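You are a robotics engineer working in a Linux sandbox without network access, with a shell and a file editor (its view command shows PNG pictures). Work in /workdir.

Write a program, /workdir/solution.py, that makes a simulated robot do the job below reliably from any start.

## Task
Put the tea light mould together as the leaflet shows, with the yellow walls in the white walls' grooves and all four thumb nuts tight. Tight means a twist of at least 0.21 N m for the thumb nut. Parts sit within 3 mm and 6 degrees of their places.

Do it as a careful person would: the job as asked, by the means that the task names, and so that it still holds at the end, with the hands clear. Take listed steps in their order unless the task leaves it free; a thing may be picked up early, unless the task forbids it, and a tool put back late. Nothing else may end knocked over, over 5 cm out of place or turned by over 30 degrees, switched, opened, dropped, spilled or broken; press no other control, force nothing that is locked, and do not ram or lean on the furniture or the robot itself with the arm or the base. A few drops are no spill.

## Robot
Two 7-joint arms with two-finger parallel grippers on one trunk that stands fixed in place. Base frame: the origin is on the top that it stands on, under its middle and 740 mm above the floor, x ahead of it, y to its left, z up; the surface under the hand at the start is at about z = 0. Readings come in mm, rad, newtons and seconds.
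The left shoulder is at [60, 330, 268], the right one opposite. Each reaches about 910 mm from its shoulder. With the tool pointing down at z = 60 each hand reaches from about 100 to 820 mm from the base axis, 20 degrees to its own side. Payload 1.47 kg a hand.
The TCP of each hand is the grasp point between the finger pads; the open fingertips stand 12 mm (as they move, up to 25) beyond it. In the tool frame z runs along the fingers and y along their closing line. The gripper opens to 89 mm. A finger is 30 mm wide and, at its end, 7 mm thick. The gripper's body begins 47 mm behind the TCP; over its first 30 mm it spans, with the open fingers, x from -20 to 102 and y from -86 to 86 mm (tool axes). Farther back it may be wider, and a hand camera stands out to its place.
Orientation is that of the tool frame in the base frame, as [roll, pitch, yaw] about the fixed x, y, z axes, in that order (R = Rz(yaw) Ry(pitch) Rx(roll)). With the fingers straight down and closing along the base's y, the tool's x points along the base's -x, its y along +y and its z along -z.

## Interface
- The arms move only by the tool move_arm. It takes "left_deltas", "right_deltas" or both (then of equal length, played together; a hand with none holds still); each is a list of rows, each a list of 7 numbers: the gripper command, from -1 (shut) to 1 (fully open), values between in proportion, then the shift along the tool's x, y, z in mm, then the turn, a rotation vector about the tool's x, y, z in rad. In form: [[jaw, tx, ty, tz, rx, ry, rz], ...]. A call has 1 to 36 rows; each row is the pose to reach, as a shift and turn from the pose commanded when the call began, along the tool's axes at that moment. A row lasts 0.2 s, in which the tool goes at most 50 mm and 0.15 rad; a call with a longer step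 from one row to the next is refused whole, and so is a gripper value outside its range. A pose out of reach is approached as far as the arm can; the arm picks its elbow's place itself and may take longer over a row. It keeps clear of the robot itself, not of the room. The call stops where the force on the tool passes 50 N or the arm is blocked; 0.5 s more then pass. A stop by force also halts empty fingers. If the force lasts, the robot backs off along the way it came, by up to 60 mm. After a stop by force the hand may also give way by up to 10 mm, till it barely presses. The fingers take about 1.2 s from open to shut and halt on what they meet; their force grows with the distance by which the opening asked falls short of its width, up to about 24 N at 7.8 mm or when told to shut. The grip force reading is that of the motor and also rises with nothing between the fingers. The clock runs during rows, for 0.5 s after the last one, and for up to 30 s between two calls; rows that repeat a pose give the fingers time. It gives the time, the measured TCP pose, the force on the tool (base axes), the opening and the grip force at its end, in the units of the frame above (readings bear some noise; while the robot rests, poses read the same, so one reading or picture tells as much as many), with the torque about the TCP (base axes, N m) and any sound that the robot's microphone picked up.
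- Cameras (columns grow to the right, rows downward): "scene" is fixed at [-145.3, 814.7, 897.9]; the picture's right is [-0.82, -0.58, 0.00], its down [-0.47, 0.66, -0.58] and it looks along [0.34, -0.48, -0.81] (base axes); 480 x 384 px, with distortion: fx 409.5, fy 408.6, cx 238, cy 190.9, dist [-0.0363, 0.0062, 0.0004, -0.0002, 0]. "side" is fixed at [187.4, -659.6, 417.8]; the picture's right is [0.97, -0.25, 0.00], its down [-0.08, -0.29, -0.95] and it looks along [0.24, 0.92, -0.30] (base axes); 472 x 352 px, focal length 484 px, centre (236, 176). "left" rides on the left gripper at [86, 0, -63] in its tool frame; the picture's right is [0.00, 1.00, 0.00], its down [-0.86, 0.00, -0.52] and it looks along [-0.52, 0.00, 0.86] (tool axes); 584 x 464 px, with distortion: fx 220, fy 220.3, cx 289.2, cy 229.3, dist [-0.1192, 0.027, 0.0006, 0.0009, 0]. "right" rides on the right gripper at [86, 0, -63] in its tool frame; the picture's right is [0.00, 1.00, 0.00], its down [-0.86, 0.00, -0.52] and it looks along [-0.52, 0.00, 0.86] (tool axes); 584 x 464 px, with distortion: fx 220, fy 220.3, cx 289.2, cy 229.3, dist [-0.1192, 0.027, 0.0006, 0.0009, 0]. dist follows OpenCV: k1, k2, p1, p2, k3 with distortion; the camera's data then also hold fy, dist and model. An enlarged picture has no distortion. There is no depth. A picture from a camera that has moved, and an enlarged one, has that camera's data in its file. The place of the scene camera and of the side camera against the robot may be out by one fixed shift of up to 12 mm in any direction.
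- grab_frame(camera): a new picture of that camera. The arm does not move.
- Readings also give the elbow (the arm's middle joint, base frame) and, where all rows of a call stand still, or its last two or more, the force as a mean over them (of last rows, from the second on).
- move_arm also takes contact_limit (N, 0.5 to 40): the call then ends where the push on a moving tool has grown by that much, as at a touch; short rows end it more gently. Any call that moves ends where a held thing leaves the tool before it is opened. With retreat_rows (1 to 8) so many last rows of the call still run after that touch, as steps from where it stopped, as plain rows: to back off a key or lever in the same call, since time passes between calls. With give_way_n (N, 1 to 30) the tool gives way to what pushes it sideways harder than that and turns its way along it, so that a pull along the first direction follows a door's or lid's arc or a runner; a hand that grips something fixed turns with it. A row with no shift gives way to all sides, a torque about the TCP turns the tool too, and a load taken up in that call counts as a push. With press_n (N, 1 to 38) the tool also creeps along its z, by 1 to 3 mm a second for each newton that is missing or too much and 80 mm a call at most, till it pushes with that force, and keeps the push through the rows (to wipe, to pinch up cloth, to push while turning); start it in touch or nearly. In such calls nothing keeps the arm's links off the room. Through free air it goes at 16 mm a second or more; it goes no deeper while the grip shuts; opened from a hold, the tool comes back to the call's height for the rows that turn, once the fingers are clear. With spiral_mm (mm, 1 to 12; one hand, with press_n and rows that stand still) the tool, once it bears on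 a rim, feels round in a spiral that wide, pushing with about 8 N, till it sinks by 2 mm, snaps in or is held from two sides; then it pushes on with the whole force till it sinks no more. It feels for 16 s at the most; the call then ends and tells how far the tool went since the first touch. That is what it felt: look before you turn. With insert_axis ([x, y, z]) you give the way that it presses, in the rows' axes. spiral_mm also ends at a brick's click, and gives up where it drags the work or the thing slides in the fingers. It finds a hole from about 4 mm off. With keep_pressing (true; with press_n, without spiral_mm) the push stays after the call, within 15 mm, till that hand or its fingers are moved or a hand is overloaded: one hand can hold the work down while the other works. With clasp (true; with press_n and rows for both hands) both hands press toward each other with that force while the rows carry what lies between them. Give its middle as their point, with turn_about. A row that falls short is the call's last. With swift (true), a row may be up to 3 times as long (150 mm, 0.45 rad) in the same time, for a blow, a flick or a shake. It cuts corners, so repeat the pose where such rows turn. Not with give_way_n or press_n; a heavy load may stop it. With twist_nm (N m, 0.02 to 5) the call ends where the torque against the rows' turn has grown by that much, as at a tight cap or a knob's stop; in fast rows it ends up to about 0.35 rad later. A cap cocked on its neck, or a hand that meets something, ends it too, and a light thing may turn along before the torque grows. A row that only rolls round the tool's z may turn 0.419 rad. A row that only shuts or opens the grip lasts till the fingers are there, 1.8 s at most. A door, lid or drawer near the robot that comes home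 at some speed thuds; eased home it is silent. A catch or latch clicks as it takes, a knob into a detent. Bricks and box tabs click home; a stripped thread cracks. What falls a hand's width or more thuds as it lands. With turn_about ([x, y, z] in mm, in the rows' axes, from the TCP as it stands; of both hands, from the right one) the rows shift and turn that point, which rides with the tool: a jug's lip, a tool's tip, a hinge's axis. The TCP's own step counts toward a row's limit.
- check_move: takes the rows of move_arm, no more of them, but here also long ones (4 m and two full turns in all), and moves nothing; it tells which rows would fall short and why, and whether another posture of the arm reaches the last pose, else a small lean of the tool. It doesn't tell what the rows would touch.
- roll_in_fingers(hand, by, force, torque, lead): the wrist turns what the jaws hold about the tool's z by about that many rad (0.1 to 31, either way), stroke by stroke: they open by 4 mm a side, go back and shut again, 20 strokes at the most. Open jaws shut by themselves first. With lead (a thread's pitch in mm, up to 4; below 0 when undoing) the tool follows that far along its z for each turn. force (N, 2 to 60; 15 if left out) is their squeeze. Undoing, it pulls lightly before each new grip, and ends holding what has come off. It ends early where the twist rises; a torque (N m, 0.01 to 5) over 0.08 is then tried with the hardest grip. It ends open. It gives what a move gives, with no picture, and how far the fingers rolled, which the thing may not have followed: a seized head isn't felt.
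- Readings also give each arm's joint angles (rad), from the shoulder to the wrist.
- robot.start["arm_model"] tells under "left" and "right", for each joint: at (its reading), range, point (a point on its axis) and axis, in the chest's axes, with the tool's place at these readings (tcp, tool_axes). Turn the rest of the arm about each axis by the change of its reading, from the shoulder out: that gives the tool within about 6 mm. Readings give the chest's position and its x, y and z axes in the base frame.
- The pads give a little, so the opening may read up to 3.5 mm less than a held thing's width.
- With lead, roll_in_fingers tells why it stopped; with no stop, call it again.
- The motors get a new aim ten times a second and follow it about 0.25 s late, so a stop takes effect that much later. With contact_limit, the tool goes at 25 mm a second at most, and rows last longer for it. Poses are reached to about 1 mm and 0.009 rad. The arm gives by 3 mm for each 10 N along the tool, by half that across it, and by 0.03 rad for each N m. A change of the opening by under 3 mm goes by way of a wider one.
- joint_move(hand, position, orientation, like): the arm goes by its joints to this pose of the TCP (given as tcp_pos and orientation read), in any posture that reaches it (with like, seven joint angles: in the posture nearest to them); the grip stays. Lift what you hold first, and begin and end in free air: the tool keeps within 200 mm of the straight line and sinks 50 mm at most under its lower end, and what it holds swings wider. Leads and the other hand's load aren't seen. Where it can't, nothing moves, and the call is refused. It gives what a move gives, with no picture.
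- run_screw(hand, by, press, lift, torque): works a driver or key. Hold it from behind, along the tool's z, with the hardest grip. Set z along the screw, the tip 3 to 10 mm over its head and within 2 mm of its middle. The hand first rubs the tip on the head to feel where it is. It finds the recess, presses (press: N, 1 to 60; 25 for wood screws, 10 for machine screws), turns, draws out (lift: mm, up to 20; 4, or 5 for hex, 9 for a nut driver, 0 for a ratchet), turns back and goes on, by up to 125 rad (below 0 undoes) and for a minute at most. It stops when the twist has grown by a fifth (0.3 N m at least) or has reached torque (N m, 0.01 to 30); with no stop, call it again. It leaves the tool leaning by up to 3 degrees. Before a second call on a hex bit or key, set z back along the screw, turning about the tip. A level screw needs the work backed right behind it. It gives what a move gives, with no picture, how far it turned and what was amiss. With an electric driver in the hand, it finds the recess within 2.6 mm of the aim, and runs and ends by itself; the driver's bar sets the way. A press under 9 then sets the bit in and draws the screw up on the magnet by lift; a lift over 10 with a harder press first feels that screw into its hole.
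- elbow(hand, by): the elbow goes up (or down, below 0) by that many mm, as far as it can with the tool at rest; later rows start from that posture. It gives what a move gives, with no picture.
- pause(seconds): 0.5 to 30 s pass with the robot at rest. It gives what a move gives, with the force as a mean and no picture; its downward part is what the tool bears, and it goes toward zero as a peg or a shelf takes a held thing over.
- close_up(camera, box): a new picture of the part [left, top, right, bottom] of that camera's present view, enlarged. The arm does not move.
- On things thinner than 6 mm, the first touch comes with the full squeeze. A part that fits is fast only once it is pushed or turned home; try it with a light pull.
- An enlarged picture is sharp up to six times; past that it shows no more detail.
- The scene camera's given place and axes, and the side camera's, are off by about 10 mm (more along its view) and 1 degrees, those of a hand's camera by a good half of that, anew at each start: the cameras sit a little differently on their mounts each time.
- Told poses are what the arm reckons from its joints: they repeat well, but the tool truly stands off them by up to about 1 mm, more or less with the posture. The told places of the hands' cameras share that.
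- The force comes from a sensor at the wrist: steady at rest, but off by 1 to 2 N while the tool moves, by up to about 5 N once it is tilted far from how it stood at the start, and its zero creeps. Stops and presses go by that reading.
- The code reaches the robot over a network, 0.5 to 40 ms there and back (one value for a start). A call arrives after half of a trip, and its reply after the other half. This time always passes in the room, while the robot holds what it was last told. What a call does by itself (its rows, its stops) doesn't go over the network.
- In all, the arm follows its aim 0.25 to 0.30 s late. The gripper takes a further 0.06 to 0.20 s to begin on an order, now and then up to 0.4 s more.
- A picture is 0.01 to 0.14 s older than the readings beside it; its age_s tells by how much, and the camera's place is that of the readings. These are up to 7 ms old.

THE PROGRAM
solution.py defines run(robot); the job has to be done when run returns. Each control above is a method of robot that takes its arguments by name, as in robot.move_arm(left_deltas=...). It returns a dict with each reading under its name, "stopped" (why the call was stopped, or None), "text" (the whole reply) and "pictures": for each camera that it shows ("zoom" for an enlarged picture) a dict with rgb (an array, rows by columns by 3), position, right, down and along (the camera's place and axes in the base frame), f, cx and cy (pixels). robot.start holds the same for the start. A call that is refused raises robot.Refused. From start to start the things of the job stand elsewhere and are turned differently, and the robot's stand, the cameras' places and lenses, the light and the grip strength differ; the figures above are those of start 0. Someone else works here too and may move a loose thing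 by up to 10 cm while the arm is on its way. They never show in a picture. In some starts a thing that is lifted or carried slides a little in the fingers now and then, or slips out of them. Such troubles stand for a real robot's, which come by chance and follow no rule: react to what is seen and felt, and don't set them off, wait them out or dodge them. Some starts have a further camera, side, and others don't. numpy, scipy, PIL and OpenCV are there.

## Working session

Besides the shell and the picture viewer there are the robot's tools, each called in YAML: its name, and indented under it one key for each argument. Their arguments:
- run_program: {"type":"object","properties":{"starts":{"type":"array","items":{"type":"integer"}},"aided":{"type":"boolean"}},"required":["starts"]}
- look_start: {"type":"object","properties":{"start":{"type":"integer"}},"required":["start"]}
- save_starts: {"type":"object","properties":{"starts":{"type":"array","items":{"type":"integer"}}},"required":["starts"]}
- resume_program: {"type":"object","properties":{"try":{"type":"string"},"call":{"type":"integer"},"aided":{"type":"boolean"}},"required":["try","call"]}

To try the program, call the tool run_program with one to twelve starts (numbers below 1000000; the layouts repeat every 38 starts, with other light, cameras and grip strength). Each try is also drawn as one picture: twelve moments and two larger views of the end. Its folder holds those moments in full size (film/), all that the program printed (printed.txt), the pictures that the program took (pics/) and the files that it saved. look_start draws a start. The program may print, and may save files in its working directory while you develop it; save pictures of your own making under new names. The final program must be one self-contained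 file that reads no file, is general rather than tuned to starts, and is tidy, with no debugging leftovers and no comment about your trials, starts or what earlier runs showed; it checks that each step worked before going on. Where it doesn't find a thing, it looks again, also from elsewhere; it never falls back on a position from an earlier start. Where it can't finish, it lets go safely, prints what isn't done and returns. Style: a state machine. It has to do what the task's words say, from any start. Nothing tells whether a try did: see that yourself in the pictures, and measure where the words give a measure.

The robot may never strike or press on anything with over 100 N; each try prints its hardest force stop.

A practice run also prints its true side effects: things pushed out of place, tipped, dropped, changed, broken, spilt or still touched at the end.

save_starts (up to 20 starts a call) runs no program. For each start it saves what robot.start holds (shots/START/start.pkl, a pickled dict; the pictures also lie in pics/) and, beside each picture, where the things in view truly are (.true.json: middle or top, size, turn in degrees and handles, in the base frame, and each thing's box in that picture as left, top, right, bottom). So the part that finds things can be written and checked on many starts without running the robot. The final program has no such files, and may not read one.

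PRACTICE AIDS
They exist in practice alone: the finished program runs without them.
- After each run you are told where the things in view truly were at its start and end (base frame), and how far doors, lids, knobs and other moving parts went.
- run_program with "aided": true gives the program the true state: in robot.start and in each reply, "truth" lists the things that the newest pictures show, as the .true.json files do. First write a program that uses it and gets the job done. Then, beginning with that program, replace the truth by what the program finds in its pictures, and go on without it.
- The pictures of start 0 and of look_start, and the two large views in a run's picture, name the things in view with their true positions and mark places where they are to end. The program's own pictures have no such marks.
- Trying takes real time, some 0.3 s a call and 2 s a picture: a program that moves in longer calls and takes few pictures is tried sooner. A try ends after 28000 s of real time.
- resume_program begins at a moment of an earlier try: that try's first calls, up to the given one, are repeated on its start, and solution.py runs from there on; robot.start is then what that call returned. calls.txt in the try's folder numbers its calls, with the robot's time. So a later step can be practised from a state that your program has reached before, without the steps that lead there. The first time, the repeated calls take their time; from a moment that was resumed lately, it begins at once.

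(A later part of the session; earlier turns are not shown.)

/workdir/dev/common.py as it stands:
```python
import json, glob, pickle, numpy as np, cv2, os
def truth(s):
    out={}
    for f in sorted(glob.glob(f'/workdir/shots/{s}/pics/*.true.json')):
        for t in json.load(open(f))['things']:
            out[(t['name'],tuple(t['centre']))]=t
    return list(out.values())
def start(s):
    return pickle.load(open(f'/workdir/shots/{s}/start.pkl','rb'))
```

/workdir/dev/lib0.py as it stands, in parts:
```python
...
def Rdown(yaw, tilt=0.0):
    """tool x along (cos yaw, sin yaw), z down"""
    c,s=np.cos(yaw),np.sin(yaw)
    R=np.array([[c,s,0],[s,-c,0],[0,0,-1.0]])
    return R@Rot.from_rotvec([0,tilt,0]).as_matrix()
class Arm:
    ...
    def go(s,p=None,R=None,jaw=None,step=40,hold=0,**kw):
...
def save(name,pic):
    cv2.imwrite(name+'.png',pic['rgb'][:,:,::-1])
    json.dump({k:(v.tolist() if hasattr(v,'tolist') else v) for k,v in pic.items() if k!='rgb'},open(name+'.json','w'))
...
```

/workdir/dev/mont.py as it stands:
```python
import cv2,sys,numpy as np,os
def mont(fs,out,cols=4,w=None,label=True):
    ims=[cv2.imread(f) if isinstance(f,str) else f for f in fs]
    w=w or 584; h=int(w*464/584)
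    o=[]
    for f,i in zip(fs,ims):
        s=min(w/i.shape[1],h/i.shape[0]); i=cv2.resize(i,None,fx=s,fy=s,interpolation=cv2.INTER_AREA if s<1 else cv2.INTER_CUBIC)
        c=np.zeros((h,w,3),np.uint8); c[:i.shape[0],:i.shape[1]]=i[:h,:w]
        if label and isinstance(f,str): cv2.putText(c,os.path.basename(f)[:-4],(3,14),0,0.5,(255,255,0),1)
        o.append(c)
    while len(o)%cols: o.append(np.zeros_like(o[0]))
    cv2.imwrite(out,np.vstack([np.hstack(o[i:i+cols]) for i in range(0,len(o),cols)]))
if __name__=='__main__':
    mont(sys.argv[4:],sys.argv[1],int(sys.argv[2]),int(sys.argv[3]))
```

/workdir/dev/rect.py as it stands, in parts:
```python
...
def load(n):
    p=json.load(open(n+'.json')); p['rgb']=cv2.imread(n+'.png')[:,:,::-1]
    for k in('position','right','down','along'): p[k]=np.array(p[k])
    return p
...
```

View /workdir/tmp/a.png

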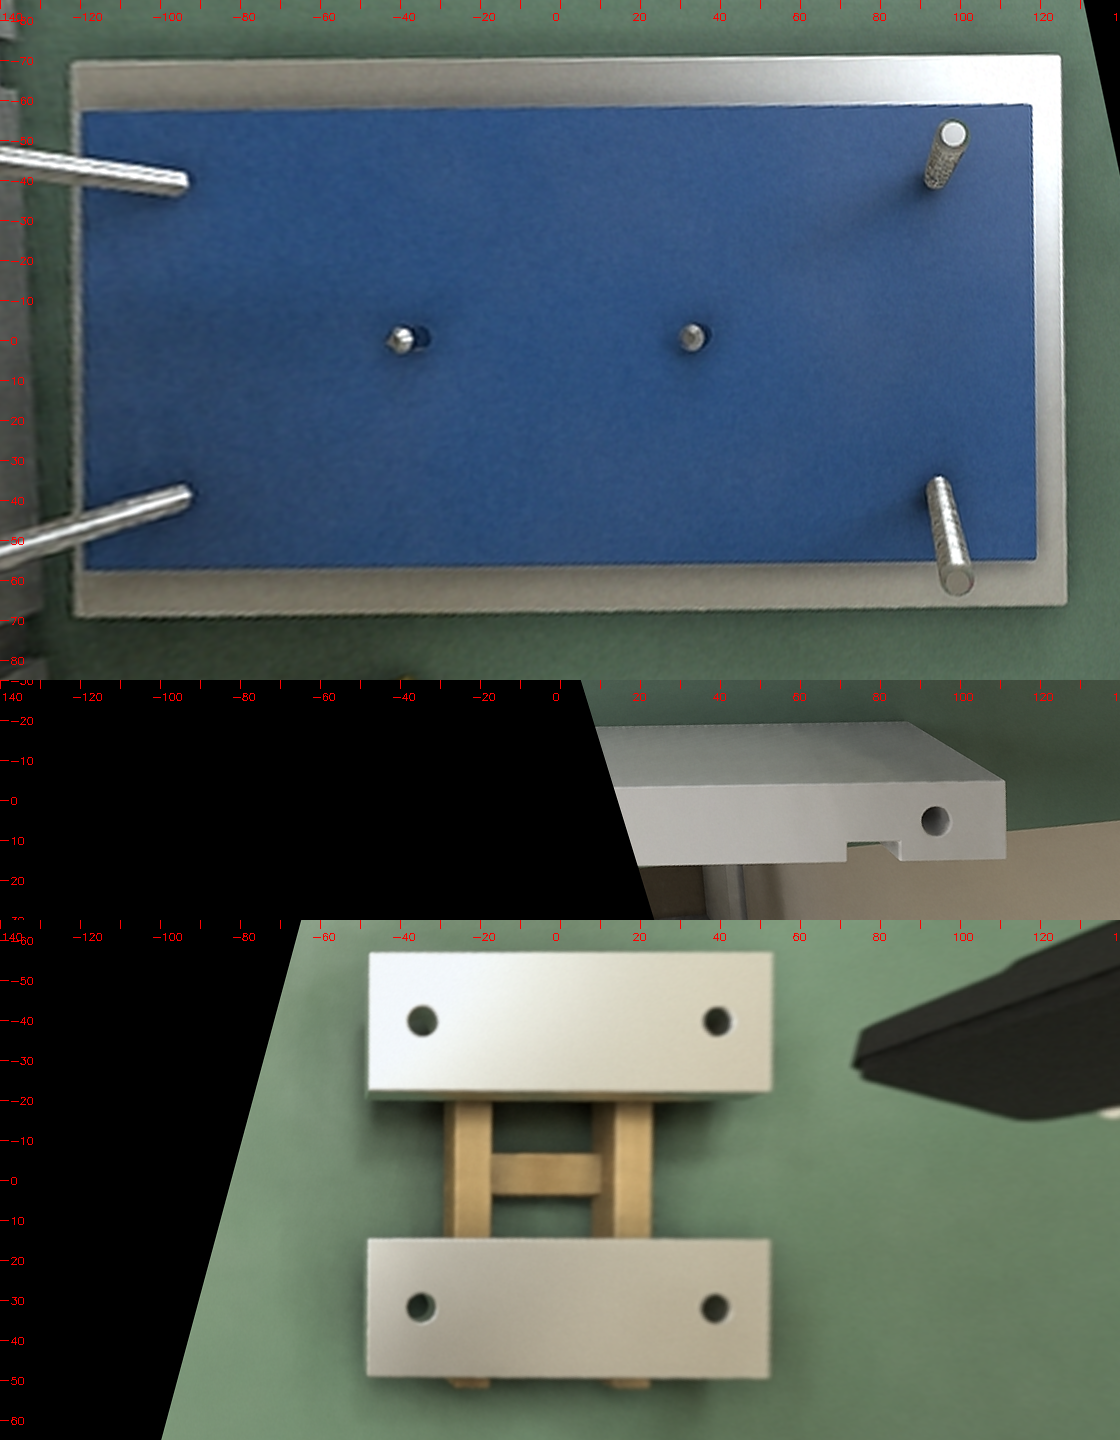

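View /workdir/tmp/b.png

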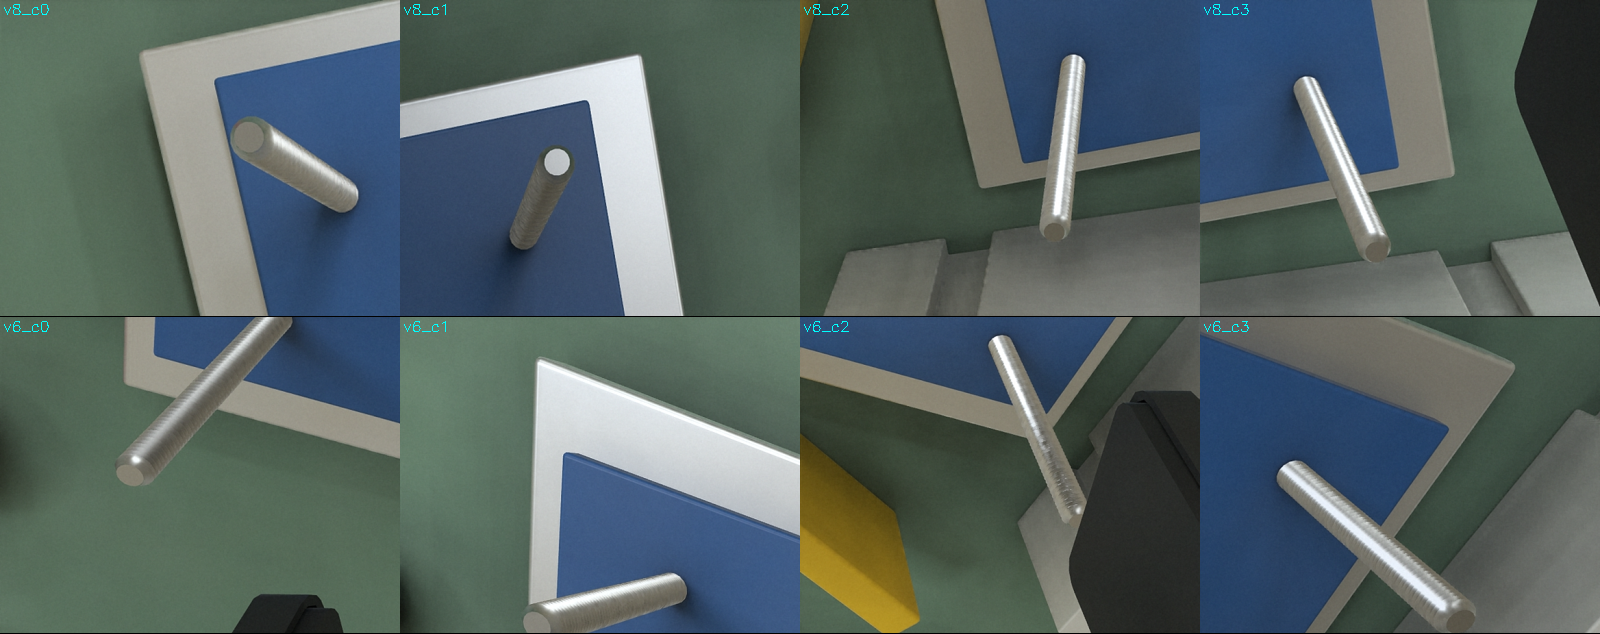

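```bash
cd /workdir; mkdir -p src; cat > src/a_geometry.py <<'EOF'
# ----------------------------------------------------------------------------
# Rigid transforms (4 x 4 matrices, millimetres)
# ----------------------------------------------------------------------------

def frame(rotation=None, origin=(0, 0, 0)):
    pose = np.eye(4)
    if rotation is not None:
        pose[:3, :3] = rotation
    pose[:3, 3] = origin
    return pose


def shift(x=0.0, y=0.0, z=0.0):
    return frame(None, (x, y, z))


def upright(x, y, z, yaw=0.0):
    c, s = math.cos(yaw), math.sin(yaw)
    return frame([[c, -s, 0], [s, c, 0], [0, 0, 1]], (x, y, z))


def nudge(step):
    """The transform of a shift (step[:3]) and a rotation vector (step[3:6])."""
    return frame(cv2.Rodrigues(np.asarray(step[3:6], float))[0], step[:3])


def inverse(pose):
    return frame(pose[:3, :3].T, -pose[:3, :3].T @ pose[:3, 3])


def apply(pose, points):
    return np.asarray(points, float) @ pose[:3, :3].T + pose[:3, 3]


def turn_of(pose):
    return Rotation.from_matrix(pose[:3, :3]).as_rotvec()


def yaw_of(pose):
    return math.atan2(pose[1, 0], pose[0, 0])


def wrap(angle, period=2 * math.pi):
    return (angle + period / 2) % period - period / 2


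def unit(vectors):
    return vectors / np.maximum(np.linalg.norm(vectors, axis=-1, keepdims=True), 1e-12)


def gap(a, b):
    """Horizontal distance between two poses."""
    return float(np.linalg.norm(a[:2, 3] - b[:2, 3]))


# ----------------------------------------------------------------------------
# Shapes: convex solids that hide things, and the edges that a camera can see
# ----------------------------------------------------------------------------

UP = np.array([0.0, 0.0, 1.0])


def rectangle(length, width):
    return np.array([[1, -1], [1, 1], [-1, 1], [-1, -1]]) * (length / 2, width / 2)


def polygon(radius, sides, centre=(0, 0), phase=0.0):
    angles = phase + np.arange(sides) * 2 * math.pi / sides
    return np.c_[np.cos(angles), np.sin(angles)] * radius + centre


class Shape:
    """Edge samples carry the normals of the two faces that meet there and the tint of the solid."""

    def __init__(self):
        self.solids = []
        self.corners = np.zeros((0, 3))
        self._samples = []
        self._table = None

    def _edge(self, a, b, face1, face2, tint, step, bevel=0.0, outline_only=False):
        a, b = np.asarray(a, float), np.asarray(b, float)
        count = max(1, int(round(np.linalg.norm(b - a) / step)))
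        for part in (np.arange(count) + 0.5) / count:
            self._samples.append([*(a + (b - a) * part), *unit(b - a), *face1, *face2,
                                  tint, bevel, outline_only])

    def solid(self, points):
        points = np.asarray(points, float)
        self.solids.append(np.unique(ConvexHull(points).equations.round(5), axis=0))
        self.corners = np.vstack([self.corners, points])
        return self

    def block(self, x, y, z):
        return self.solid(list(itertools.product(x, y, z)))

    def prism(self, outline, low, high, tint, step=4.0, bevel=0.0, smooth=False):
        """An upright prism; with a bevel, the outline and heights are those of its inner core."""
        outline = np.asarray(outline, float)
        ahead = np.roll(outline, -1, axis=0)
        along = unit(ahead - outline)
        sides = np.c_[along[:, 1], -along[:, 0], np.zeros(len(outline))]
        for i, (a, b) in enumerate(zip(outline, ahead)):
            self._edge([*a, high], [*b, high], UP, sides[i], tint, step, bevel)
            self._edge([*a, low], [*b, low], -UP, sides[i], tint, step, bevel)
            if np.cross(sides[i - 1], sides[i])[2] > 0:
                self._edge([*a, low], [*a, high], sides[i - 1], sides[i], tint, step, bevel, smooth)
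        outer = outline + bevel * (sides + np.roll(sides, 1, axis=0))[:, :2]
        return self.solid([[*p, z] for p in outer for z in (low - bevel, high + bevel)])

    def hole(self, centre, radius, height, facing=1):
        for way in polygon(1.0, 16):
            point, along = np.r_[centre + radius * way, height], np.array([-way[1], way[0], 0])
            self._edge(point - 0.01 * along, point + 0.01 * along, facing * UP, np.r_[-way, 0], HOLE, 1.0)
        return self

    @property
    def samples(self):
        if self._table is None:
            self._table = np.array(self._samples, float)
        return self._table

    def hides(self, pose, eye, points, margin=0.0):
        """Which of the points lie behind (or in) this shape as seen from the eye."""
        back = inverse(pose)
        start, rays = apply(back, eye), apply(back, points) - apply(back, eye)
        hidden = np.zeros(len(rays), bool)
        for planes in self.solids:
            room = margin - planes[:, 3] - planes[:, :3] @ start
            rate = rays @ planes[:, :3].T
            with np.errstate(divide="ignore", invalid="ignore"):
                crossing = room / rate
            enter = np.where(rate < 0, crossing, 0.0).max(axis=1)
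            leave = np.where(rate >= 0, crossing, 1.0).min(axis=1)
            hidden |= np.maximum(enter, 0.0) < np.minimum(leave, 1.0)
        return hidden

    def depth(self, pose, points):
        """Roughly how far each point is outside the shape (negative inside)."""
        local = apply(inverse(pose), points)
        return np.min([(local @ p[:, :3].T + p[:, 3]).max(axis=1) for p in self.solids], axis=0)

    def visible_edges(self, pose, eye, others=()):
        """Edge points, tangents and outward normals (own frame), tints, and which are outlines."""
        table = self.samples
        own_eye = apply(inverse(pose), eye)
        sight = unit(own_eye - table[:, 0:3])
        front1 = np.sum(sight * table[:, 6:9], axis=1)
        front2 = np.sum(sight * table[:, 9:12], axis=1)
        outline = (front1 > 0) != (front2 > 0)
        crease = (front1 > 0.08) & (front2 > 0.08) & (table[:, 14] == 0)
        rim = table[:, 12] == HOLE
        keep = np.where(rim, front1 > 0.2, outline | crease)
        table, sight, outline, rim = table[keep], sight[keep], outline[keep], rim[keep]
        middle = unit(table[:, 6:9] + table[:, 9:12])
        across = unit(np.cross(table[:, 3:6], sight))
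        across *= np.where(np.sum(across * middle, axis=1) < 0, -1.0, 1.0)[:, None]
        outward = np.where(rim[:, None], table[:, 9:12], np.where(outline[:, None], across, middle))
        points = table[:, 0:3] + outward * table[:, 13:14]
        clear = np.where(rim[:, None], table[:, 6:9], outward) * (0.3 + 0.5 * table[:, 13:14])
        seen = ~self.hides(np.eye(4), own_eye, points + clear)
        for shape, place, margin in others:
            seen &= ~shape.hides(place, eye, apply(pose, points), margin)
        return points[seen], table[seen, 3:6], outward[seen], table[seen, 12].astype(int), (outline | rim)[seen]
EOF
cat > dev/dims.py <<'EOF'
import math, itertools, json, glob, sys, numpy as np, cv2
from scipy.spatial.transform import Rotation
from scipy.spatial import ConvexHull
from scipy.optimize import least_squares
HOLE=9
exec(open('/workdir/src/a_geometry.py').read())
sys.path.insert(0,'/workdir/dev')
from rect import load
np.set_printoptions(precision=3,suppress=True,linewidth=200)
a=np.radians(31.13)
MOUNT=frame(np.array([[0,1,0],[-np.cos(a),0,-np.sin(a)],[-np.sin(a),0,np.cos(a)]]).T,(86.15,0,-62.95))
def plate(d):
    ph,ml,mw,mh,sx,sy,sr,sh,px,phh=d
    s=Shape().prism(rectangle(250-1.6,140-1.6),0.8,ph-.8,0,1e9,bevel=.8)
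    s=Shape()
    def pr(o,lo,hi,t,n,bev,smooth=False):
        s._edge0=s._edge
        s.prism(o,lo,hi,t,step=n,bevel=bev,smooth=smooth)
    pr(rectangle(250-1.6,140-1.6),.8,ph-.8,0,5.3,.8)
    pr(rectangle(ml-1,mw-1),ph+.5,mh-.5,1,5.3,.5)
    for i in(1,-1):
        for j in(1,-1):
            pr(polygon(sr,24,(i*sx,j*sy)),mh,sh-1.2,2,5.3,0,True)
            s.hole(np.array([i*sx,j*sy]),1.8,sh)
        pr(polygon(3,24,(i*px,0)),mh,phh,3,50,0,True)
    return s
def run(d0,run,c,yaw,usecam,off):
    V=[load(f[:-4]) for f in sorted(glob.glob(run+'/v*.png')) if True]
    for v in V:
        v['T']=frame(Rotation.from_euler('xyz',v['ori']).as_matrix(),v['tcp'])
        cam=frame(Rotation.from_matrix(np.c_[v['right'],v['down'],v['along']]).as_matrix(),v['position'])
        if usecam==1: v['T']=cam@inverse(MOUNT)
        if usecam==2: v['T'][:3,:3]=(cam@inverse(MOUNT))[:3,:3]
        v['img']=cv2.GaussianBlur(np.sqrt(v['rgb'].astype('f4')),(0,0),.8)
    def oc(x,v): return inverse(v['T']@MOUNT@nudge(x[:6]))@upright(c[0]+x[6],c[1]+x[7],x[9],np.radians(yaw)+x[8])
    def pj(v,P): return P[:,:2]/P[:,2:]*v['f']+(v['cx']+off,v['cy']+off)
    x=np.zeros(20)
    free=np.ones(20,bool); free[19]=False
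    for it,reach in enumerate([8,6,4,3,2,1.5,1,.8,.6,.6,.6]):
        S=plate(d0+x[10:]); obs=[]
        for v in V:
            M=oc(x,v); P,T,O,tint,ol=S.visible_edges(M,np.zeros(3))
            if it<4: k=(tint==1)&ol
            else: k=ol&(tint!=3)
            P,T,O,tint=P[k],T[k],O[k],tint[k]
            Q=apply(M,P); uv=pj(v,Q); t=unit(pj(v,apply(M,P+T*.1))-uv); n=np.c_[t[:,1],-t[:,0]]
            n*=np.sign(np.sum(n*(pj(v,apply(M,P+O*.1))-uv),1))[:,None]
            sc=v['f']/Q[:,2]; k=(uv>3).all(1)&(uv<(581,459)).all(1)&(Q[:,2]>20)
            if not k.any(): continue
            P,uv,n,t,sc,tint=P[k],uv[k],n[k],t[k],sc[k],tint[k]
            L=int(max(3,reach*sc.max()))+2; s=np.arange(-L,L+.1,.5)
            g=uv[:,None]+s[None,:,None]*n[:,None]
            pr=sum(cv2.remap(v['img'],(g[...,0]+w*t[:,None,0]).astype('f4'),(g[...,1]+w*t[:,None,1]).astype('f4'),cv2.INTER_LINEAR,borderMode=cv2.BORDER_REPLICATE) for w in(-1,0,1))/3
            dg=pr[:,2:]-pr[:,:-2]; m=np.linalg.norm(dg,axis=2)
            m=np.where(tint[:,None]==1,-(dg[...,2]-dg[...,0]),m); s=s[1:-1]
            mm=np.where(abs(s)[None]<=np.maximum(reach*sc,2.5)[:,None],m,0); j=mm.argmax(1).clip(1,len(s)-2); r=np.arange(len(j))
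            a_,b_,c_=m[r,j-1],m[r,j],m[r,j+1]; ok=(b_>=a_)&(b_>=c_)&(b_>.3)
            o=s[j]+.5*.5*(a_-c_)/np.minimum(a_-2*b_+c_,-1e-9)
            # sample index by nearest table row
            idx=np.array([np.argmin(np.sum((S.samples[:,:3]-p)**2,1)) for p in P[ok]],int)
            if len(idx): obs.append((v,idx,P[ok]-S.samples[idx,:3],(uv+n*o[:,None])[ok],n[ok],sc[ok],tint[ok]))
        J=[(plate(d0+x[10:]+np.eye(10)[i]*.001).samples[:,:3]-S.samples[:,:3])/.001 for i in range(10)]
        x0=x.copy()
        def res(y):
            pts=S.samples[:,:3]+sum(J[i]*(y[10+i]-x0[10+i]) for i in range(10))
            r=[np.sum((pj(v,apply(oc(y,v),pts[idx]+dl))-m)*n,1)/sc for v,idx,dl,m,n,sc,t in obs]
            return np.concatenate(r+[y[10:]*(10 if it<4 else .01),y[19:]])
        x=least_squares(res,x,loss='cauchy',f_scale=.15 if it>3 else 1,x_scale=[1,1,1,.005,.005,.005,1,1,.005,1]+[1]*10,max_nfev=15).x
    r=res(x); tt=np.concatenate([o[6] for o in obs]); r=r[:len(tt)]
    print('mount',x[:3],np.degrees(x[3:6]),'plate',x[6:8],np.degrees(x[8]),x[9],'\n dims',d0+x[10:],'mad',{int(t):round(float(np.median(abs(r[tt==t]))),3) for t in set(tt)})
d0=np.array([10,236,114,13,93,37.5,3,77,35,20])
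for rn,c,y in[('runs/005_start4',(331,273),-90),('runs/005_start1',(299,26),-98)]:
    for uc,off in((0,0),(1,0),(2,0),(2,-.5)): print(uc,off); run(d0,rn,c,y,uc,off)
EOF
time python3 dev/dims.py
```

```text
0 0
mount [-3.407  4.772 -2.152] [ 0.341  0.388 -0.341] plate [ 0.294 -0.018] -0.09487503972153837 0.041837748932421745 
 dims [ 13.291 232.042 111.764  19.513  92.056  38.018   2.957  77.005  35.     20.   ] mad {0: 0.12, 1: 0.102, 2: 0.138, 9: 0.208}
1 0
mount [-2.872  4.799 -1.864] [ 0.417  0.26  -0.308] plate [ 0.849 -0.368] -0.09257720583460782 0.1276294415600349 
 dims [ 13.617 232.29  111.864  19.664  92.07   38.04    2.939  77.302  35.     20.   ] mad {0: 0.119, 1: 0.108, 2: 0.164, 9: 0.227}
2 0
mount [-3.048  4.774 -2.293] [ 0.351  0.294 -0.259] plate [ 0.255 -0.025] -0.13918380430870772 1.5438052645286393 
 dims [ 11.915 232.119 111.847  18.032  92.098  38.039   2.958  75.484  35.     20.   ] mad {0: 0.091, 1: 0.075, 2: 0.128, 9: 0.221}
2 -0.5
mount [-3.11   4.805 -2.429] [ 0.397  0.255 -0.314] plate [ 0.248 -0.053] -0.09475762537417926 0.9896460775109875 
 dims [ 12.741 232.078 111.831  18.854  92.129  38.05    2.978  76.169  35.     20.   ] mad {0: 0.096, 1: 0.067, 2: 0.107, 9: 0.212}
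0 0
mount [-0.396 -1.505  1.035] [-0.249  0.34   0.123] plate [ 0.428 -0.191] 0.2230923405153701 3.4738048971386766 
 dims [  9.777 231.774 111.508  15.728  91.968  37.995   2.982  76.248  35.     20.   ] mad {0: 0.131, 1: 0.116, 2: 0.175, 9: 0.5}
1 0
mount [-0.804 -1.289  0.474] [-0.263  0.436 -0.035] plate [-0.2   -1.098] 0.40975407333080943 4.979895883040725 
 dims [  9.841 231.702 111.48   15.735  92.027  37.995   3.002  81.846  35.     20.   ] mad {0: 0.126, 1: 0.103, 2: 0.175, 9: 0.487}
2 0
mount [-0.507 -1.145  0.57 ] [-0.238  0.359  0.063] plate [ 0.195 -0.348] 0.28483568999191083 4.997389411468589 
 dims [  8.85  231.813 111.51   14.78   92.025  37.986   3.021  80.509  35.     20.   ] mad {0: 0.113, 1: 0.11, 2: 0.15, 9: 0.468}
2 -0.5
mount [-0.582 -1.29   0.673] [-0.202  0.31   0.063] plate [ 0.191 -0.318] 0.27530648475412955 4.049093407301173 
 dims [  9.704 231.814 111.456  15.788  92.027  38.021   3.015  73.748  35.     20.   ] mad {0: 0.099, 1: 0.092, 2: 0.136, 9: 0.463}
real	1m39.345s
user	1m54.085s
sys	0m0.437s
```

```bash
cd /workdir; python3 - <<'EOF'
import sys; sys.path.insert(0,'dev')
from common import *
for s in range(38):
    T=truth(s); g=lambda n:[t for t in T if t['name']==n]
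    c=g('resin clock face'); o=''
    if c:
        c=np.array(c[0]['centre'][:2]); d=sorted((round(float(np.linalg.norm(np.array(t['centre'][:2])-c))),t['name'][-4:]) for t in T if t['name'] in('thumb nut','mould core','clamp bar'))
        o=f'clock {c} {d[:2]}'
    lf=g('mould leaflet'); pl=g('mould plate')[0]
    rs=lambda t:(round(float(np.hypot(t['centre'][0]-60,t['centre'][1]-330))),round(float(np.hypot(t['centre'][0]-60,t['centre'][1]+330))))
    L=[rs(t)[0] for t in T if 'wall' in t['name']]
    print(s,'plate',pl['centre'][:2],rs(pl),'walls rL',min(L),max(L),'farR',max(rs(t)[0] for t in T if t['name'] in('thumb nut','mould core','clamp bar')),'minR',min(min(rs(t)) for t in T if t['name'] in('thumb nut','mould core','clamp bar')),lf and (lf[0]['centre'][:2],lf[0]['yaw']),o)
EOF
```

```text
0 plate [316.0, 296.0] (258, 676) walls rL 293 500 farR 667 minR 146 ([598.0, 304.0], -90.0) clock [ 336. -250.] [(243, ' bar'), (309, ' bar')]
1 plate [299.0, 26.0] (387, 429) walls rL 195 353 farR 708 minR 162 ([580.0, 65.0], -90.0) clock [ 286. -450.] [(243, ' nut'), (245, ' bar')]
2 plate [236.0, 29.0] (349, 400) walls rL 161 375 farR 695 minR 189 ([567.0, 112.0], -91.0) 
3 plate [358.0, 232.0] (314, 636) walls rL 154 502 farR 597 minR 231 ([622.0, 158.0], -87.0) 
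4 plate [331.0, 273.0] (277, 661) walls rL 235 383 farR 525 minR 114 ([621.0, 277.0], -90.0) clock [ 336. -250.] [(226, ' bar'), (294, ' nut')]
5 plate [330.0, 274.0] (276, 662) walls rL 150 555 farR 570 minR 132 ([629.0, 280.0], -90.0) clock [ 336. -250.] [(181, 'core'), (231, ' bar')]
6 plate [224.0, 142.0] (249, 500) walls rL 162 285 farR 597 minR 160 ([569.0, 44.0], -89.0) 
7 plate [336.0, 30.0] (408, 454) walls rL 151 330 farR 738 minR 191 ([627.0, 74.0], -89.0) clock [ 336. -450.] [(166, ' bar'), (206, ' nut')]
8 plate [331.0, 165.0] (317, 564) walls rL 215 434 farR 628 minR 132 ([615.0, 201.0], -87.0) 
9 plate [290.0, 80.0] (340, 470) walls rL 223 463 farR 719 minR 116 ([555.0, 34.0], -90.0) 
10 plate [315.0, 89.0] (351, 490) walls rL 149 418 farR 701 minR 183 ([629.0, 78.0], -89.0) 
11 plate [372.0, 80.0] (400, 515) walls rL 212 373 farR 639 minR 190 ([619.0, 70.0], -87.0) 
12 plate [237.0, 426.0] (201, 776) walls rL 168 477 farR 494 minR 136 [] clock [ 286. -100.] [(131, ' nut'), (298, 'core')]
13 plate [337.0, 119.0] (348, 528) walls rL 131 423 farR 655 minR 178 ([627.0, 41.0], -89.0) 
14 plate [353.0, 120.0] (360, 537) walls rL 175 278 farR 829 minR 213 ([630.0, 65.0], -90.0) 
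15 plate [323.0, 39.0] (392, 453) walls rL 294 473 farR 751 minR 172 ([605.0, 105.0], -84.0) clock [ 336. -450.] [(102, ' nut'), (179, ' bar')]
16 plate [287.0, 30.0] (376, 426) walls rL 180 319 farR 708 minR 156 ([557.0, -1.0], -95.0) 
17 plate [264.0, 110.0] (300, 485) walls rL 172 355 farR 662 minR 226 ([582.0, 119.0], -90.0) 
18 plate [331.0, 65.0] (379, 479) walls rL 157 321 farR 757 minR 153 ([630.0, 65.0], -90.0) 
19 plate [337.0, 30.0] (408, 454) walls rL 129 401 farR 828 minR 262 ([614.0, 66.0], -90.0) clock [ 336. -450.] [(129, ' nut'), (221, ' bar')]
20 plate [265.0, -4.0] (392, 385) walls rL 148 429 farR 692 minR 140 ([580.0, 15.0], -90.0) clock [ 286. -500.] [(169, ' bar'), (226, 'core')]
21 plate [377.0, 97.0] (393, 532) walls rL 214 427 farR 729 minR 231 ([623.0, 85.0], -90.0) 
22 plate [247.0, 6.0] (374, 385) walls rL 246 426 farR 769 minR 99 ([576.0, 5.0], -91.0) clock [ 286. -500.] [(182, ' bar'), (184, ' nut')]
23 plate [359.0, -2.0] (447, 444) walls rL 149 330 farR 714 minR 113 ([614.0, 43.0], -90.0) clock [ 336. -450.] [(168, ' nut'), (176, ' bar')]
24 plate [237.0, 144.0] (257, 506) walls rL 117 472 farR 612 minR 213 ([580.0, 115.0], -90.0) 
25 plate [321.0, 95.0] (351, 499) walls rL 207 415 farR 745 minR 151 ([630.0, 65.0], -90.0) 
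26 plate [370.0, 60.0] (411, 498) walls rL 192 429 farR 770 minR 171 ([626.0, 27.0], -88.0) clock [ 336. -450.] [(193, ' nut'), (200, ' bar')]
27 plate [309.0, 285.0] (253, 663) walls rL 177 372 farR 598 minR 203 ([569.0, 216.0], -93.0) 
28 plate [293.0, 44.0] (369, 441) walls rL 183 466 farR 766 minR 210 ([630.0, 65.0], -90.0) 
29 plate [337.0, 323.0] (277, 709) walls rL 168 356 farR 544 minR 213 [] clock [ 336. -150.] [(184, ' nut'), (220, ' bar')]
30 plate [268.0, 105.0] (306, 482) walls rL 227 357 farR 697 minR 142 ([630.0, 223.0], -91.0) 
31 plate [273.0, 31.0] (367, 419) walls rL 121 404 farR 725 minR 122 ([580.0, 15.0], -90.0) 
32 plate [253.0, 19.0] (366, 399) walls rL 166 458 farR 728 minR 171 ([595.0, 101.0], -93.0) clock [ 336. -450.] [(101, ' nut'), (134, 'core')]
33 plate [281.0, 15.0] (385, 410) walls rL 146 390 farR 747 minR 106 ([580.0, 43.0], -90.0) 
34 plate [331.0, 165.0] (317, 564) walls rL 147 342 farR 654 minR 247 ([633.0, 178.0], -90.0) 
35 plate [246.0, 15.0] (366, 392) walls rL 262 476 farR 682 minR 179 ([577.0, 26.0], -89.0) 
36 plate [281.0, 8.0] (391, 404) walls rL 222 357 farR 765 minR 117 ([600.0, 92.0], -92.0) 
37 plate [179.0, 13.0] (339, 363) walls rL 314 380 farR 759 minR 119 ([628.0, 98.0], -89.0) clock [ 336. -450.] [(146, ' nut'), (159, ' bar')]
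```

look_start:
  start: 15

```text
t: 0.0
left_tcp_pos: [466.4, 270.1, 305.2]
left_orientation: [3.138, 0.002, 3.138]
left_force: [0.0, 0.0, 0.0]
left_torque: [0.0, 0.0, 0.0]
left_width: 88.9
left_gripper_force: 0.0
left_joint angles: [1.251, -0.426, -0.918, 2.051, -0.346, 1.372, -2.695]
left_elbow: [71.0, 430.8, 547.9]
right_tcp_pos: [432.1, -166.2, 253.5]
right_orientation: [3.141, 0.002, -3.14]
right_force: [0.0, 0.0, 0.0]
right_torque: [0.0, 0.0, 0.0]
right_width: 88.9
right_gripper_force: 0.0
right_joint angles: [1.449, -0.398, -0.911, 2.196, -0.333, 1.213, -2.447]
right_elbow: [91.1, -418.2, 551.1]
chest position: [-0.0, 0.1, 267.9]
chest axes: [[1.0, 0.0004, 0.0], [-0.0004, 1.0, 0.0], [0.0, 0.0, 1.0]]
pictures: runs/006_start15/pics/000_scene.png, runs/006_start15/pics/000_right.png, runs/006_start15/pics/000_left.png, runs/006_start15/pics/000_side.png
```

```bash
cd /workdir; python3 dev/mont.py tmp/a.png 3 620 shots/15/pics/000_{scene,side,right}.png shots/32/pics/000_{scene,side,right}.png shots/12/pics/000_{scene,side,left}.png
```

```text
(no output)
```

View /workdir/tmp/a.png

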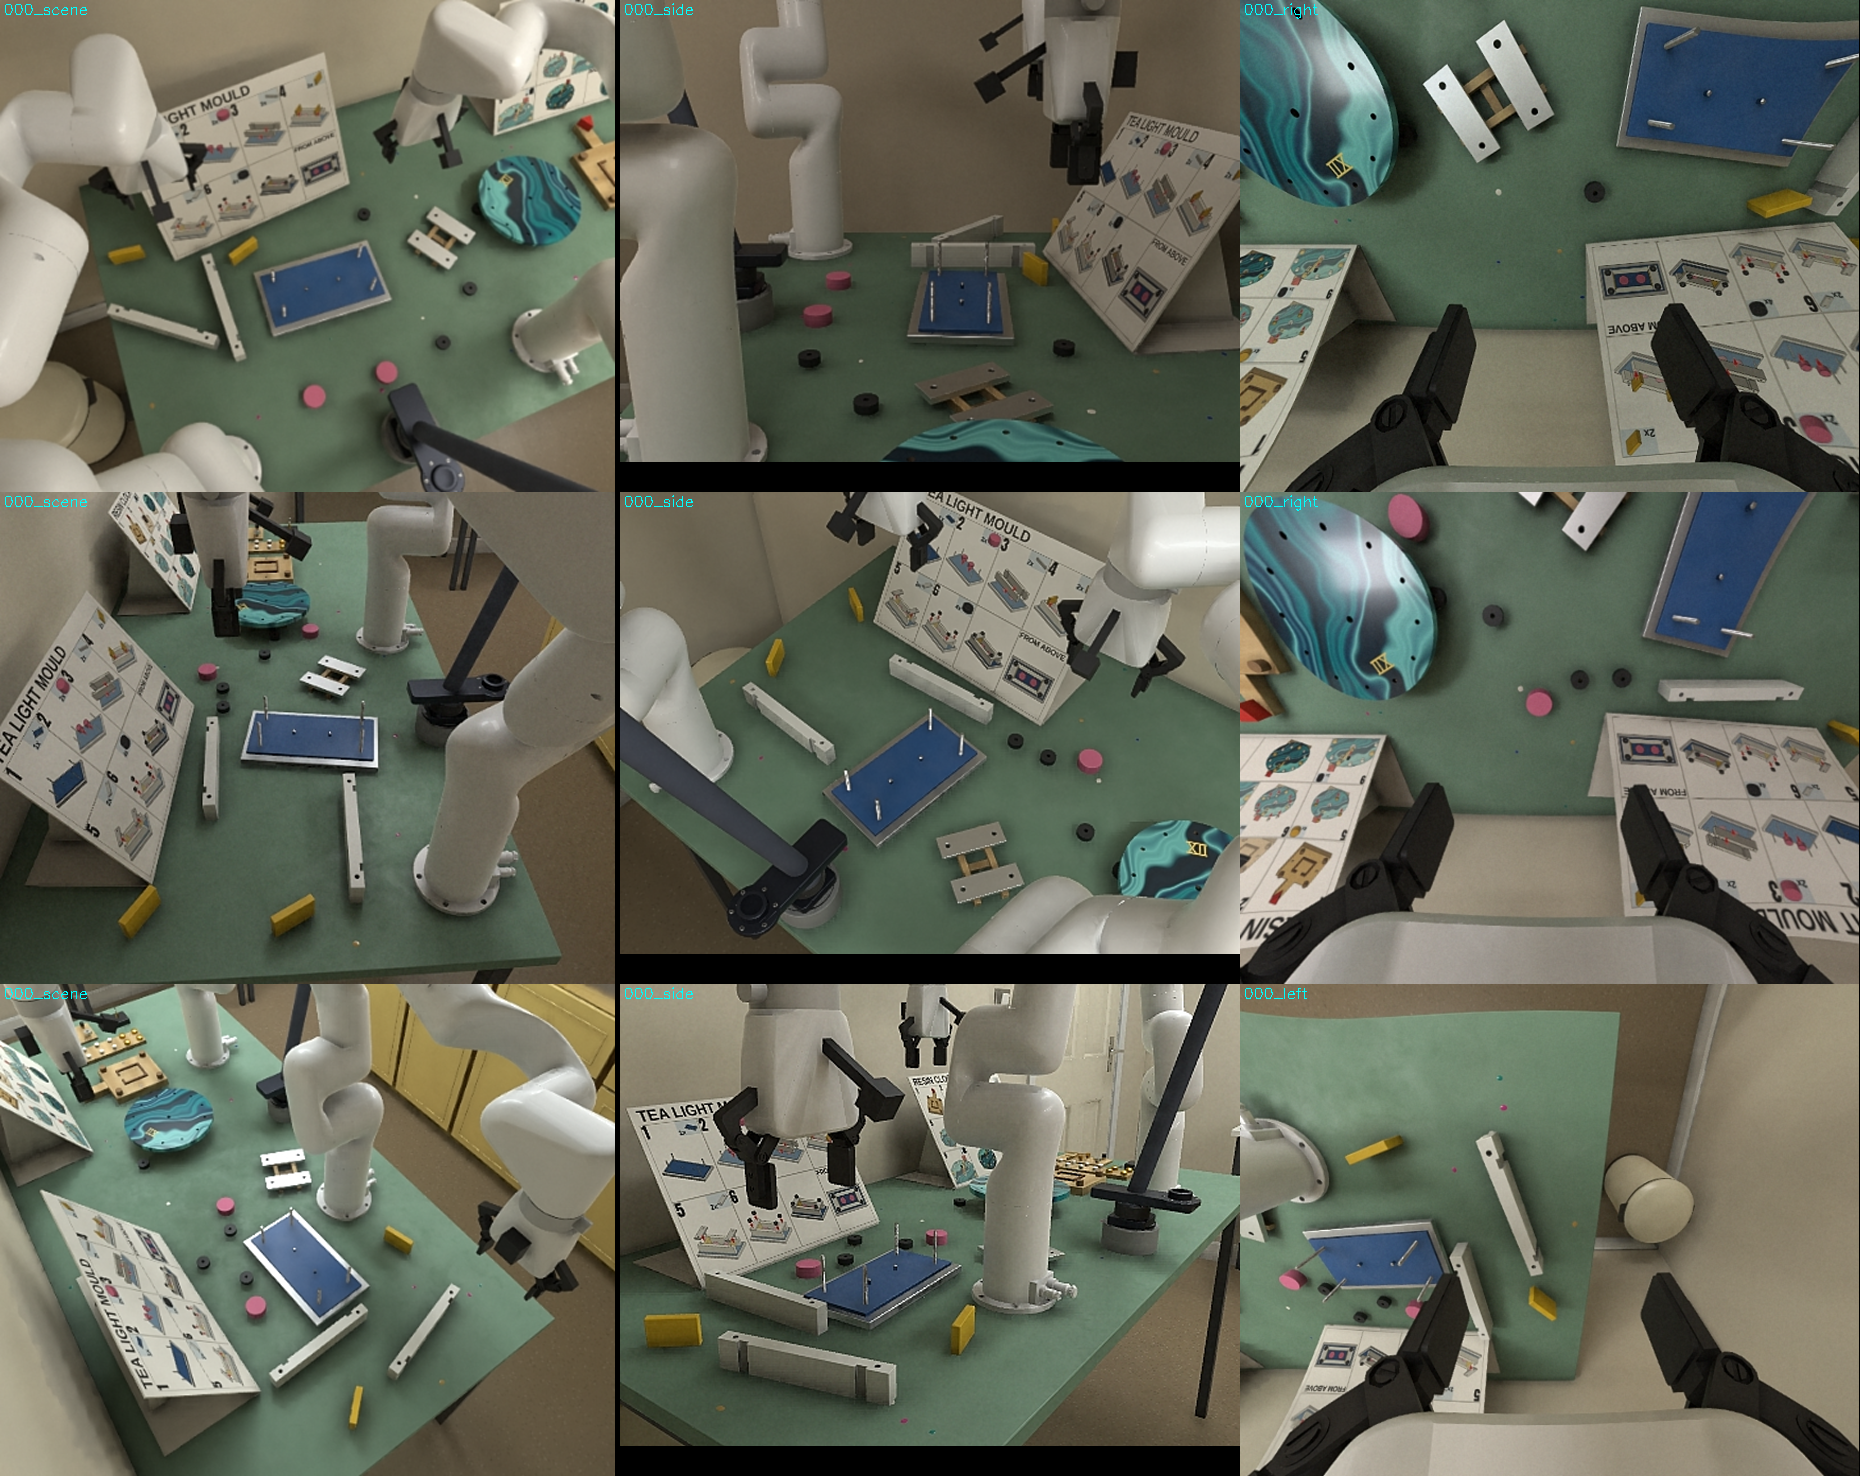

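```bash
cd /workdir; cat dev/lib0.py > solution.py; cat >> solution.py <<'EOF'
def shot(robot,arm,name,box=None):
    r=robot.close_up(camera=arm.n,box=box) if box else robot.grab_frame(camera=arm.n)
    z=r['pictures']['zoom' if box else arm.n]; z['tcp']=arm.last[arm.n+'_tcp_pos']; z['ori']=arm.last[arm.n+'_orientation']; z['hand']=arm.n
    save(name,z)
def run(robot):
    L=Arm(robot,'left'); Rr=Arm(robot,'right')
    Rr.go([330,-450,380],Rdown(np.radians(120)))
    L.go([300,450,380],Rdown(np.radians(-100 if L.last['left_joint angles'][6]<0 else 100)))
    L.go([300,450,380],Rdown(np.radians(0),0.3),hold=2); shot(robot,L,'s0')
    L.go([300,200,380],hold=2); shot(robot,L,'s1')
    L.go([300,-50,380],hold=2); shot(robot,L,'s2')
    L.go([300,330,330],Rdown(0),hold=2)
    # the right camera looks at the left gripper
    Rr.go([300,-100,330],Rdown(np.radians(-90+180)),hold=0)
    Rr.go([300,-100,330],Rdown(np.radians(0)),hold=0)
    Rr.go([300,-100,330],Rdown(np.radians(-90),-1.0),hold=0)
    r=Rr.go([300,100,400],hold=2); print(r['right_tcp_pos'],r['right_orientation'])
    shot(robot,Rr,'g_side',[192,110,392,330])
    L.go(None,Rdown(np.radians(90)),hold=2); print(L.last['left_tcp_pos'])
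    shot(robot,Rr,'g_open',[192,110,392,330])
    for j in (0,-.4,-.7,-1):
        r=L.go(jaw=j,hold=2); print(j,r['left_width'],r['t'])
        shot(robot,Rr,f'g{j}',[192,110,392,330]); shot(robot,L,f'own{j}')
    for d in (0.3,0.3,0.3,-0.3,1,-1):
        a=np.array(L.last['left_tcp_pos']); r=L.go(L.p+[d,0,0]); print(d,np.array(r['left_tcp_pos'])-a,r['t'])
EOF
```

```text
(no output)
```

run_program:
  starts: [20]

```text
start 20: the program ran to its end; ended at 44 s after 34 calls; force stops 0; side effects: none; picture: runs/007_start20/film.png
truly, at the start (base frame, mm): mould plate middle [265.0, -4.0, 39.0], turned -90.0 degrees; mould core middle [362.0, -287.0, 10.0], turned 24.0 degrees; long mould wall middle [304.0, 171.0, 20.0], turned -177.0 degrees; short mould wall middle [413.0, 87.0, 20.0], turned -180.0 degrees; clamp bar middle [256.0, -259.0, 16.0], turned -89.0 degrees; mould core middle [130.0, 31.0, 10.0], turned 172.0 degrees; long mould wall middle [288.0, 242.0, 20.0], turned 3.0 degrees; short mould wall middle [144.0, 208.0, 20.0], turned -171.0 degrees; clamp bar middle [258.0, -333.0, 16.0], turned -89.0 degrees; thumb nut middle [227.0, -183.0, 8.0], turned -163.0 degrees; thumb nut middle [411.0, -63.0, 8.0], turned -112.0 degrees; thumb nut middle [40.0, -191.0, 8.0], turned 178.0 degrees; thumb nut middle [143.0, -201.0, 8.0], turned -112.0 degrees; mould leaflet middle [580.0, 15.0, 133.0], turned -90.0 degrees; clamp bar rest middle [257.0, -296.0, 6.0], turned -89.0 degrees; resin clock face middle [286.0, -500.0, 46.0], turned -65.0 degrees
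truly, at the end (base frame, mm): mould plate middle [265.0, -4.0, 39.0], turned -90.0 degrees; mould core middle [362.0, -287.0, 10.0], turned 24.0 degrees; long mould wall middle [304.0, 171.0, 20.0], turned -177.0 degrees; short mould wall middle [413.0, 87.0, 20.0], turned -180.0 degrees; clamp bar middle [256.0, -259.0, 16.0], turned -89.0 degrees; mould core middle [130.0, 31.0, 10.0], turned 172.0 degrees; long mould wall middle [288.0, 242.0, 20.0], turned 3.0 degrees; short mould wall middle [144.0, 208.0, 20.0], turned -171.0 degrees; clamp bar middle [258.0, -333.0, 16.0], turned -89.0 degrees; thumb nut middle [227.0, -183.0, 8.0], turned -163.0 degrees; thumb nut middle [411.0, -63.0, 8.0], turned -112.0 degrees; thumb nut middle [40.0, -191.0, 8.0], turned 178.0 degrees; thumb nut middle [143.0, -201.0, 8.0], turned -112.0 degrees; mould leaflet middle [580.0, 15.0, 133.0], turned -90.0 degrees
[300.2, 100.7, 399.6] [3.14, 0.998, -1.574]
[300.1, 330.1, 329.2]
0 44.8 33.8
-0.4 26.7 35.8
-0.7 12.7 37.4
-1 0.0 39.1
0.3 [0. 0. 0.] 39.9
0.3 [0. 0. 0.] 40.7
0.3 [0. 0. 0.] 41.4
-0.3 [0. 0. 0.] 42.2
1 [ 1.4 -0.6  0. ] 43.0
-1 [-1.4  0.4  0.1] 43.7
```

```bash
cd /workdir/runs/007_start20; python3 - <<'EOF'
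import sys; sys.path.insert(0,'/workdir/dev')
from rect import *
from mont import mont
def plane(p,x0,z0,y,s=2.2):
    X,Z=np.meshgrid(np.arange(-130,130,1/s),np.arange(180,-40,-1/s))
    d=np.stack([X+x0,np.full_like(X,y),Z+z0],-1)-p['position']
    u=p['f']*(d@p['right'])/(d@p['along'])+p['cx']; v=p['f']*(d@p['down'])/(d@p['along'])+p['cy']
    im=cv2.remap(np.ascontiguousarray(p['rgb'][:,:,::-1]),u.astype('f4'),v.astype('f4'),cv2.INTER_CUBIC)
    im=(255*(im/255)**.6).astype('u1')
    for x in range(-120,130,20):
        cv2.line(im,(int((x+130)*s),0),(int((x+130)*s),999),(0,0,255),1) if x%40==0 else None; cv2.putText(im,str(x),(int((x+130)*s),12),0,.35,(0,255,255))
    for z in range(-40,180,20):
        cv2.line(im,(0,int((180-z)*s)),(999,int((180-z)*s)),(0,0,255),1) if z%40==0 else None; cv2.putText(im,str(z),(0,int((180-z)*s)),0,.35,(0,255,255))
    return im
ims=[plane(load(n),300,329.5,330-o) for n,o in [('g_side',40),('g_open',15),('g0',15),('g-0.4',15),('g-0.7',15),('g-1',15)]]
mont(ims+['s0.png','s1.png','s2.png'],'/workdir/tmp/a.png',3,600)
EOF
```

```text
(no output)
```

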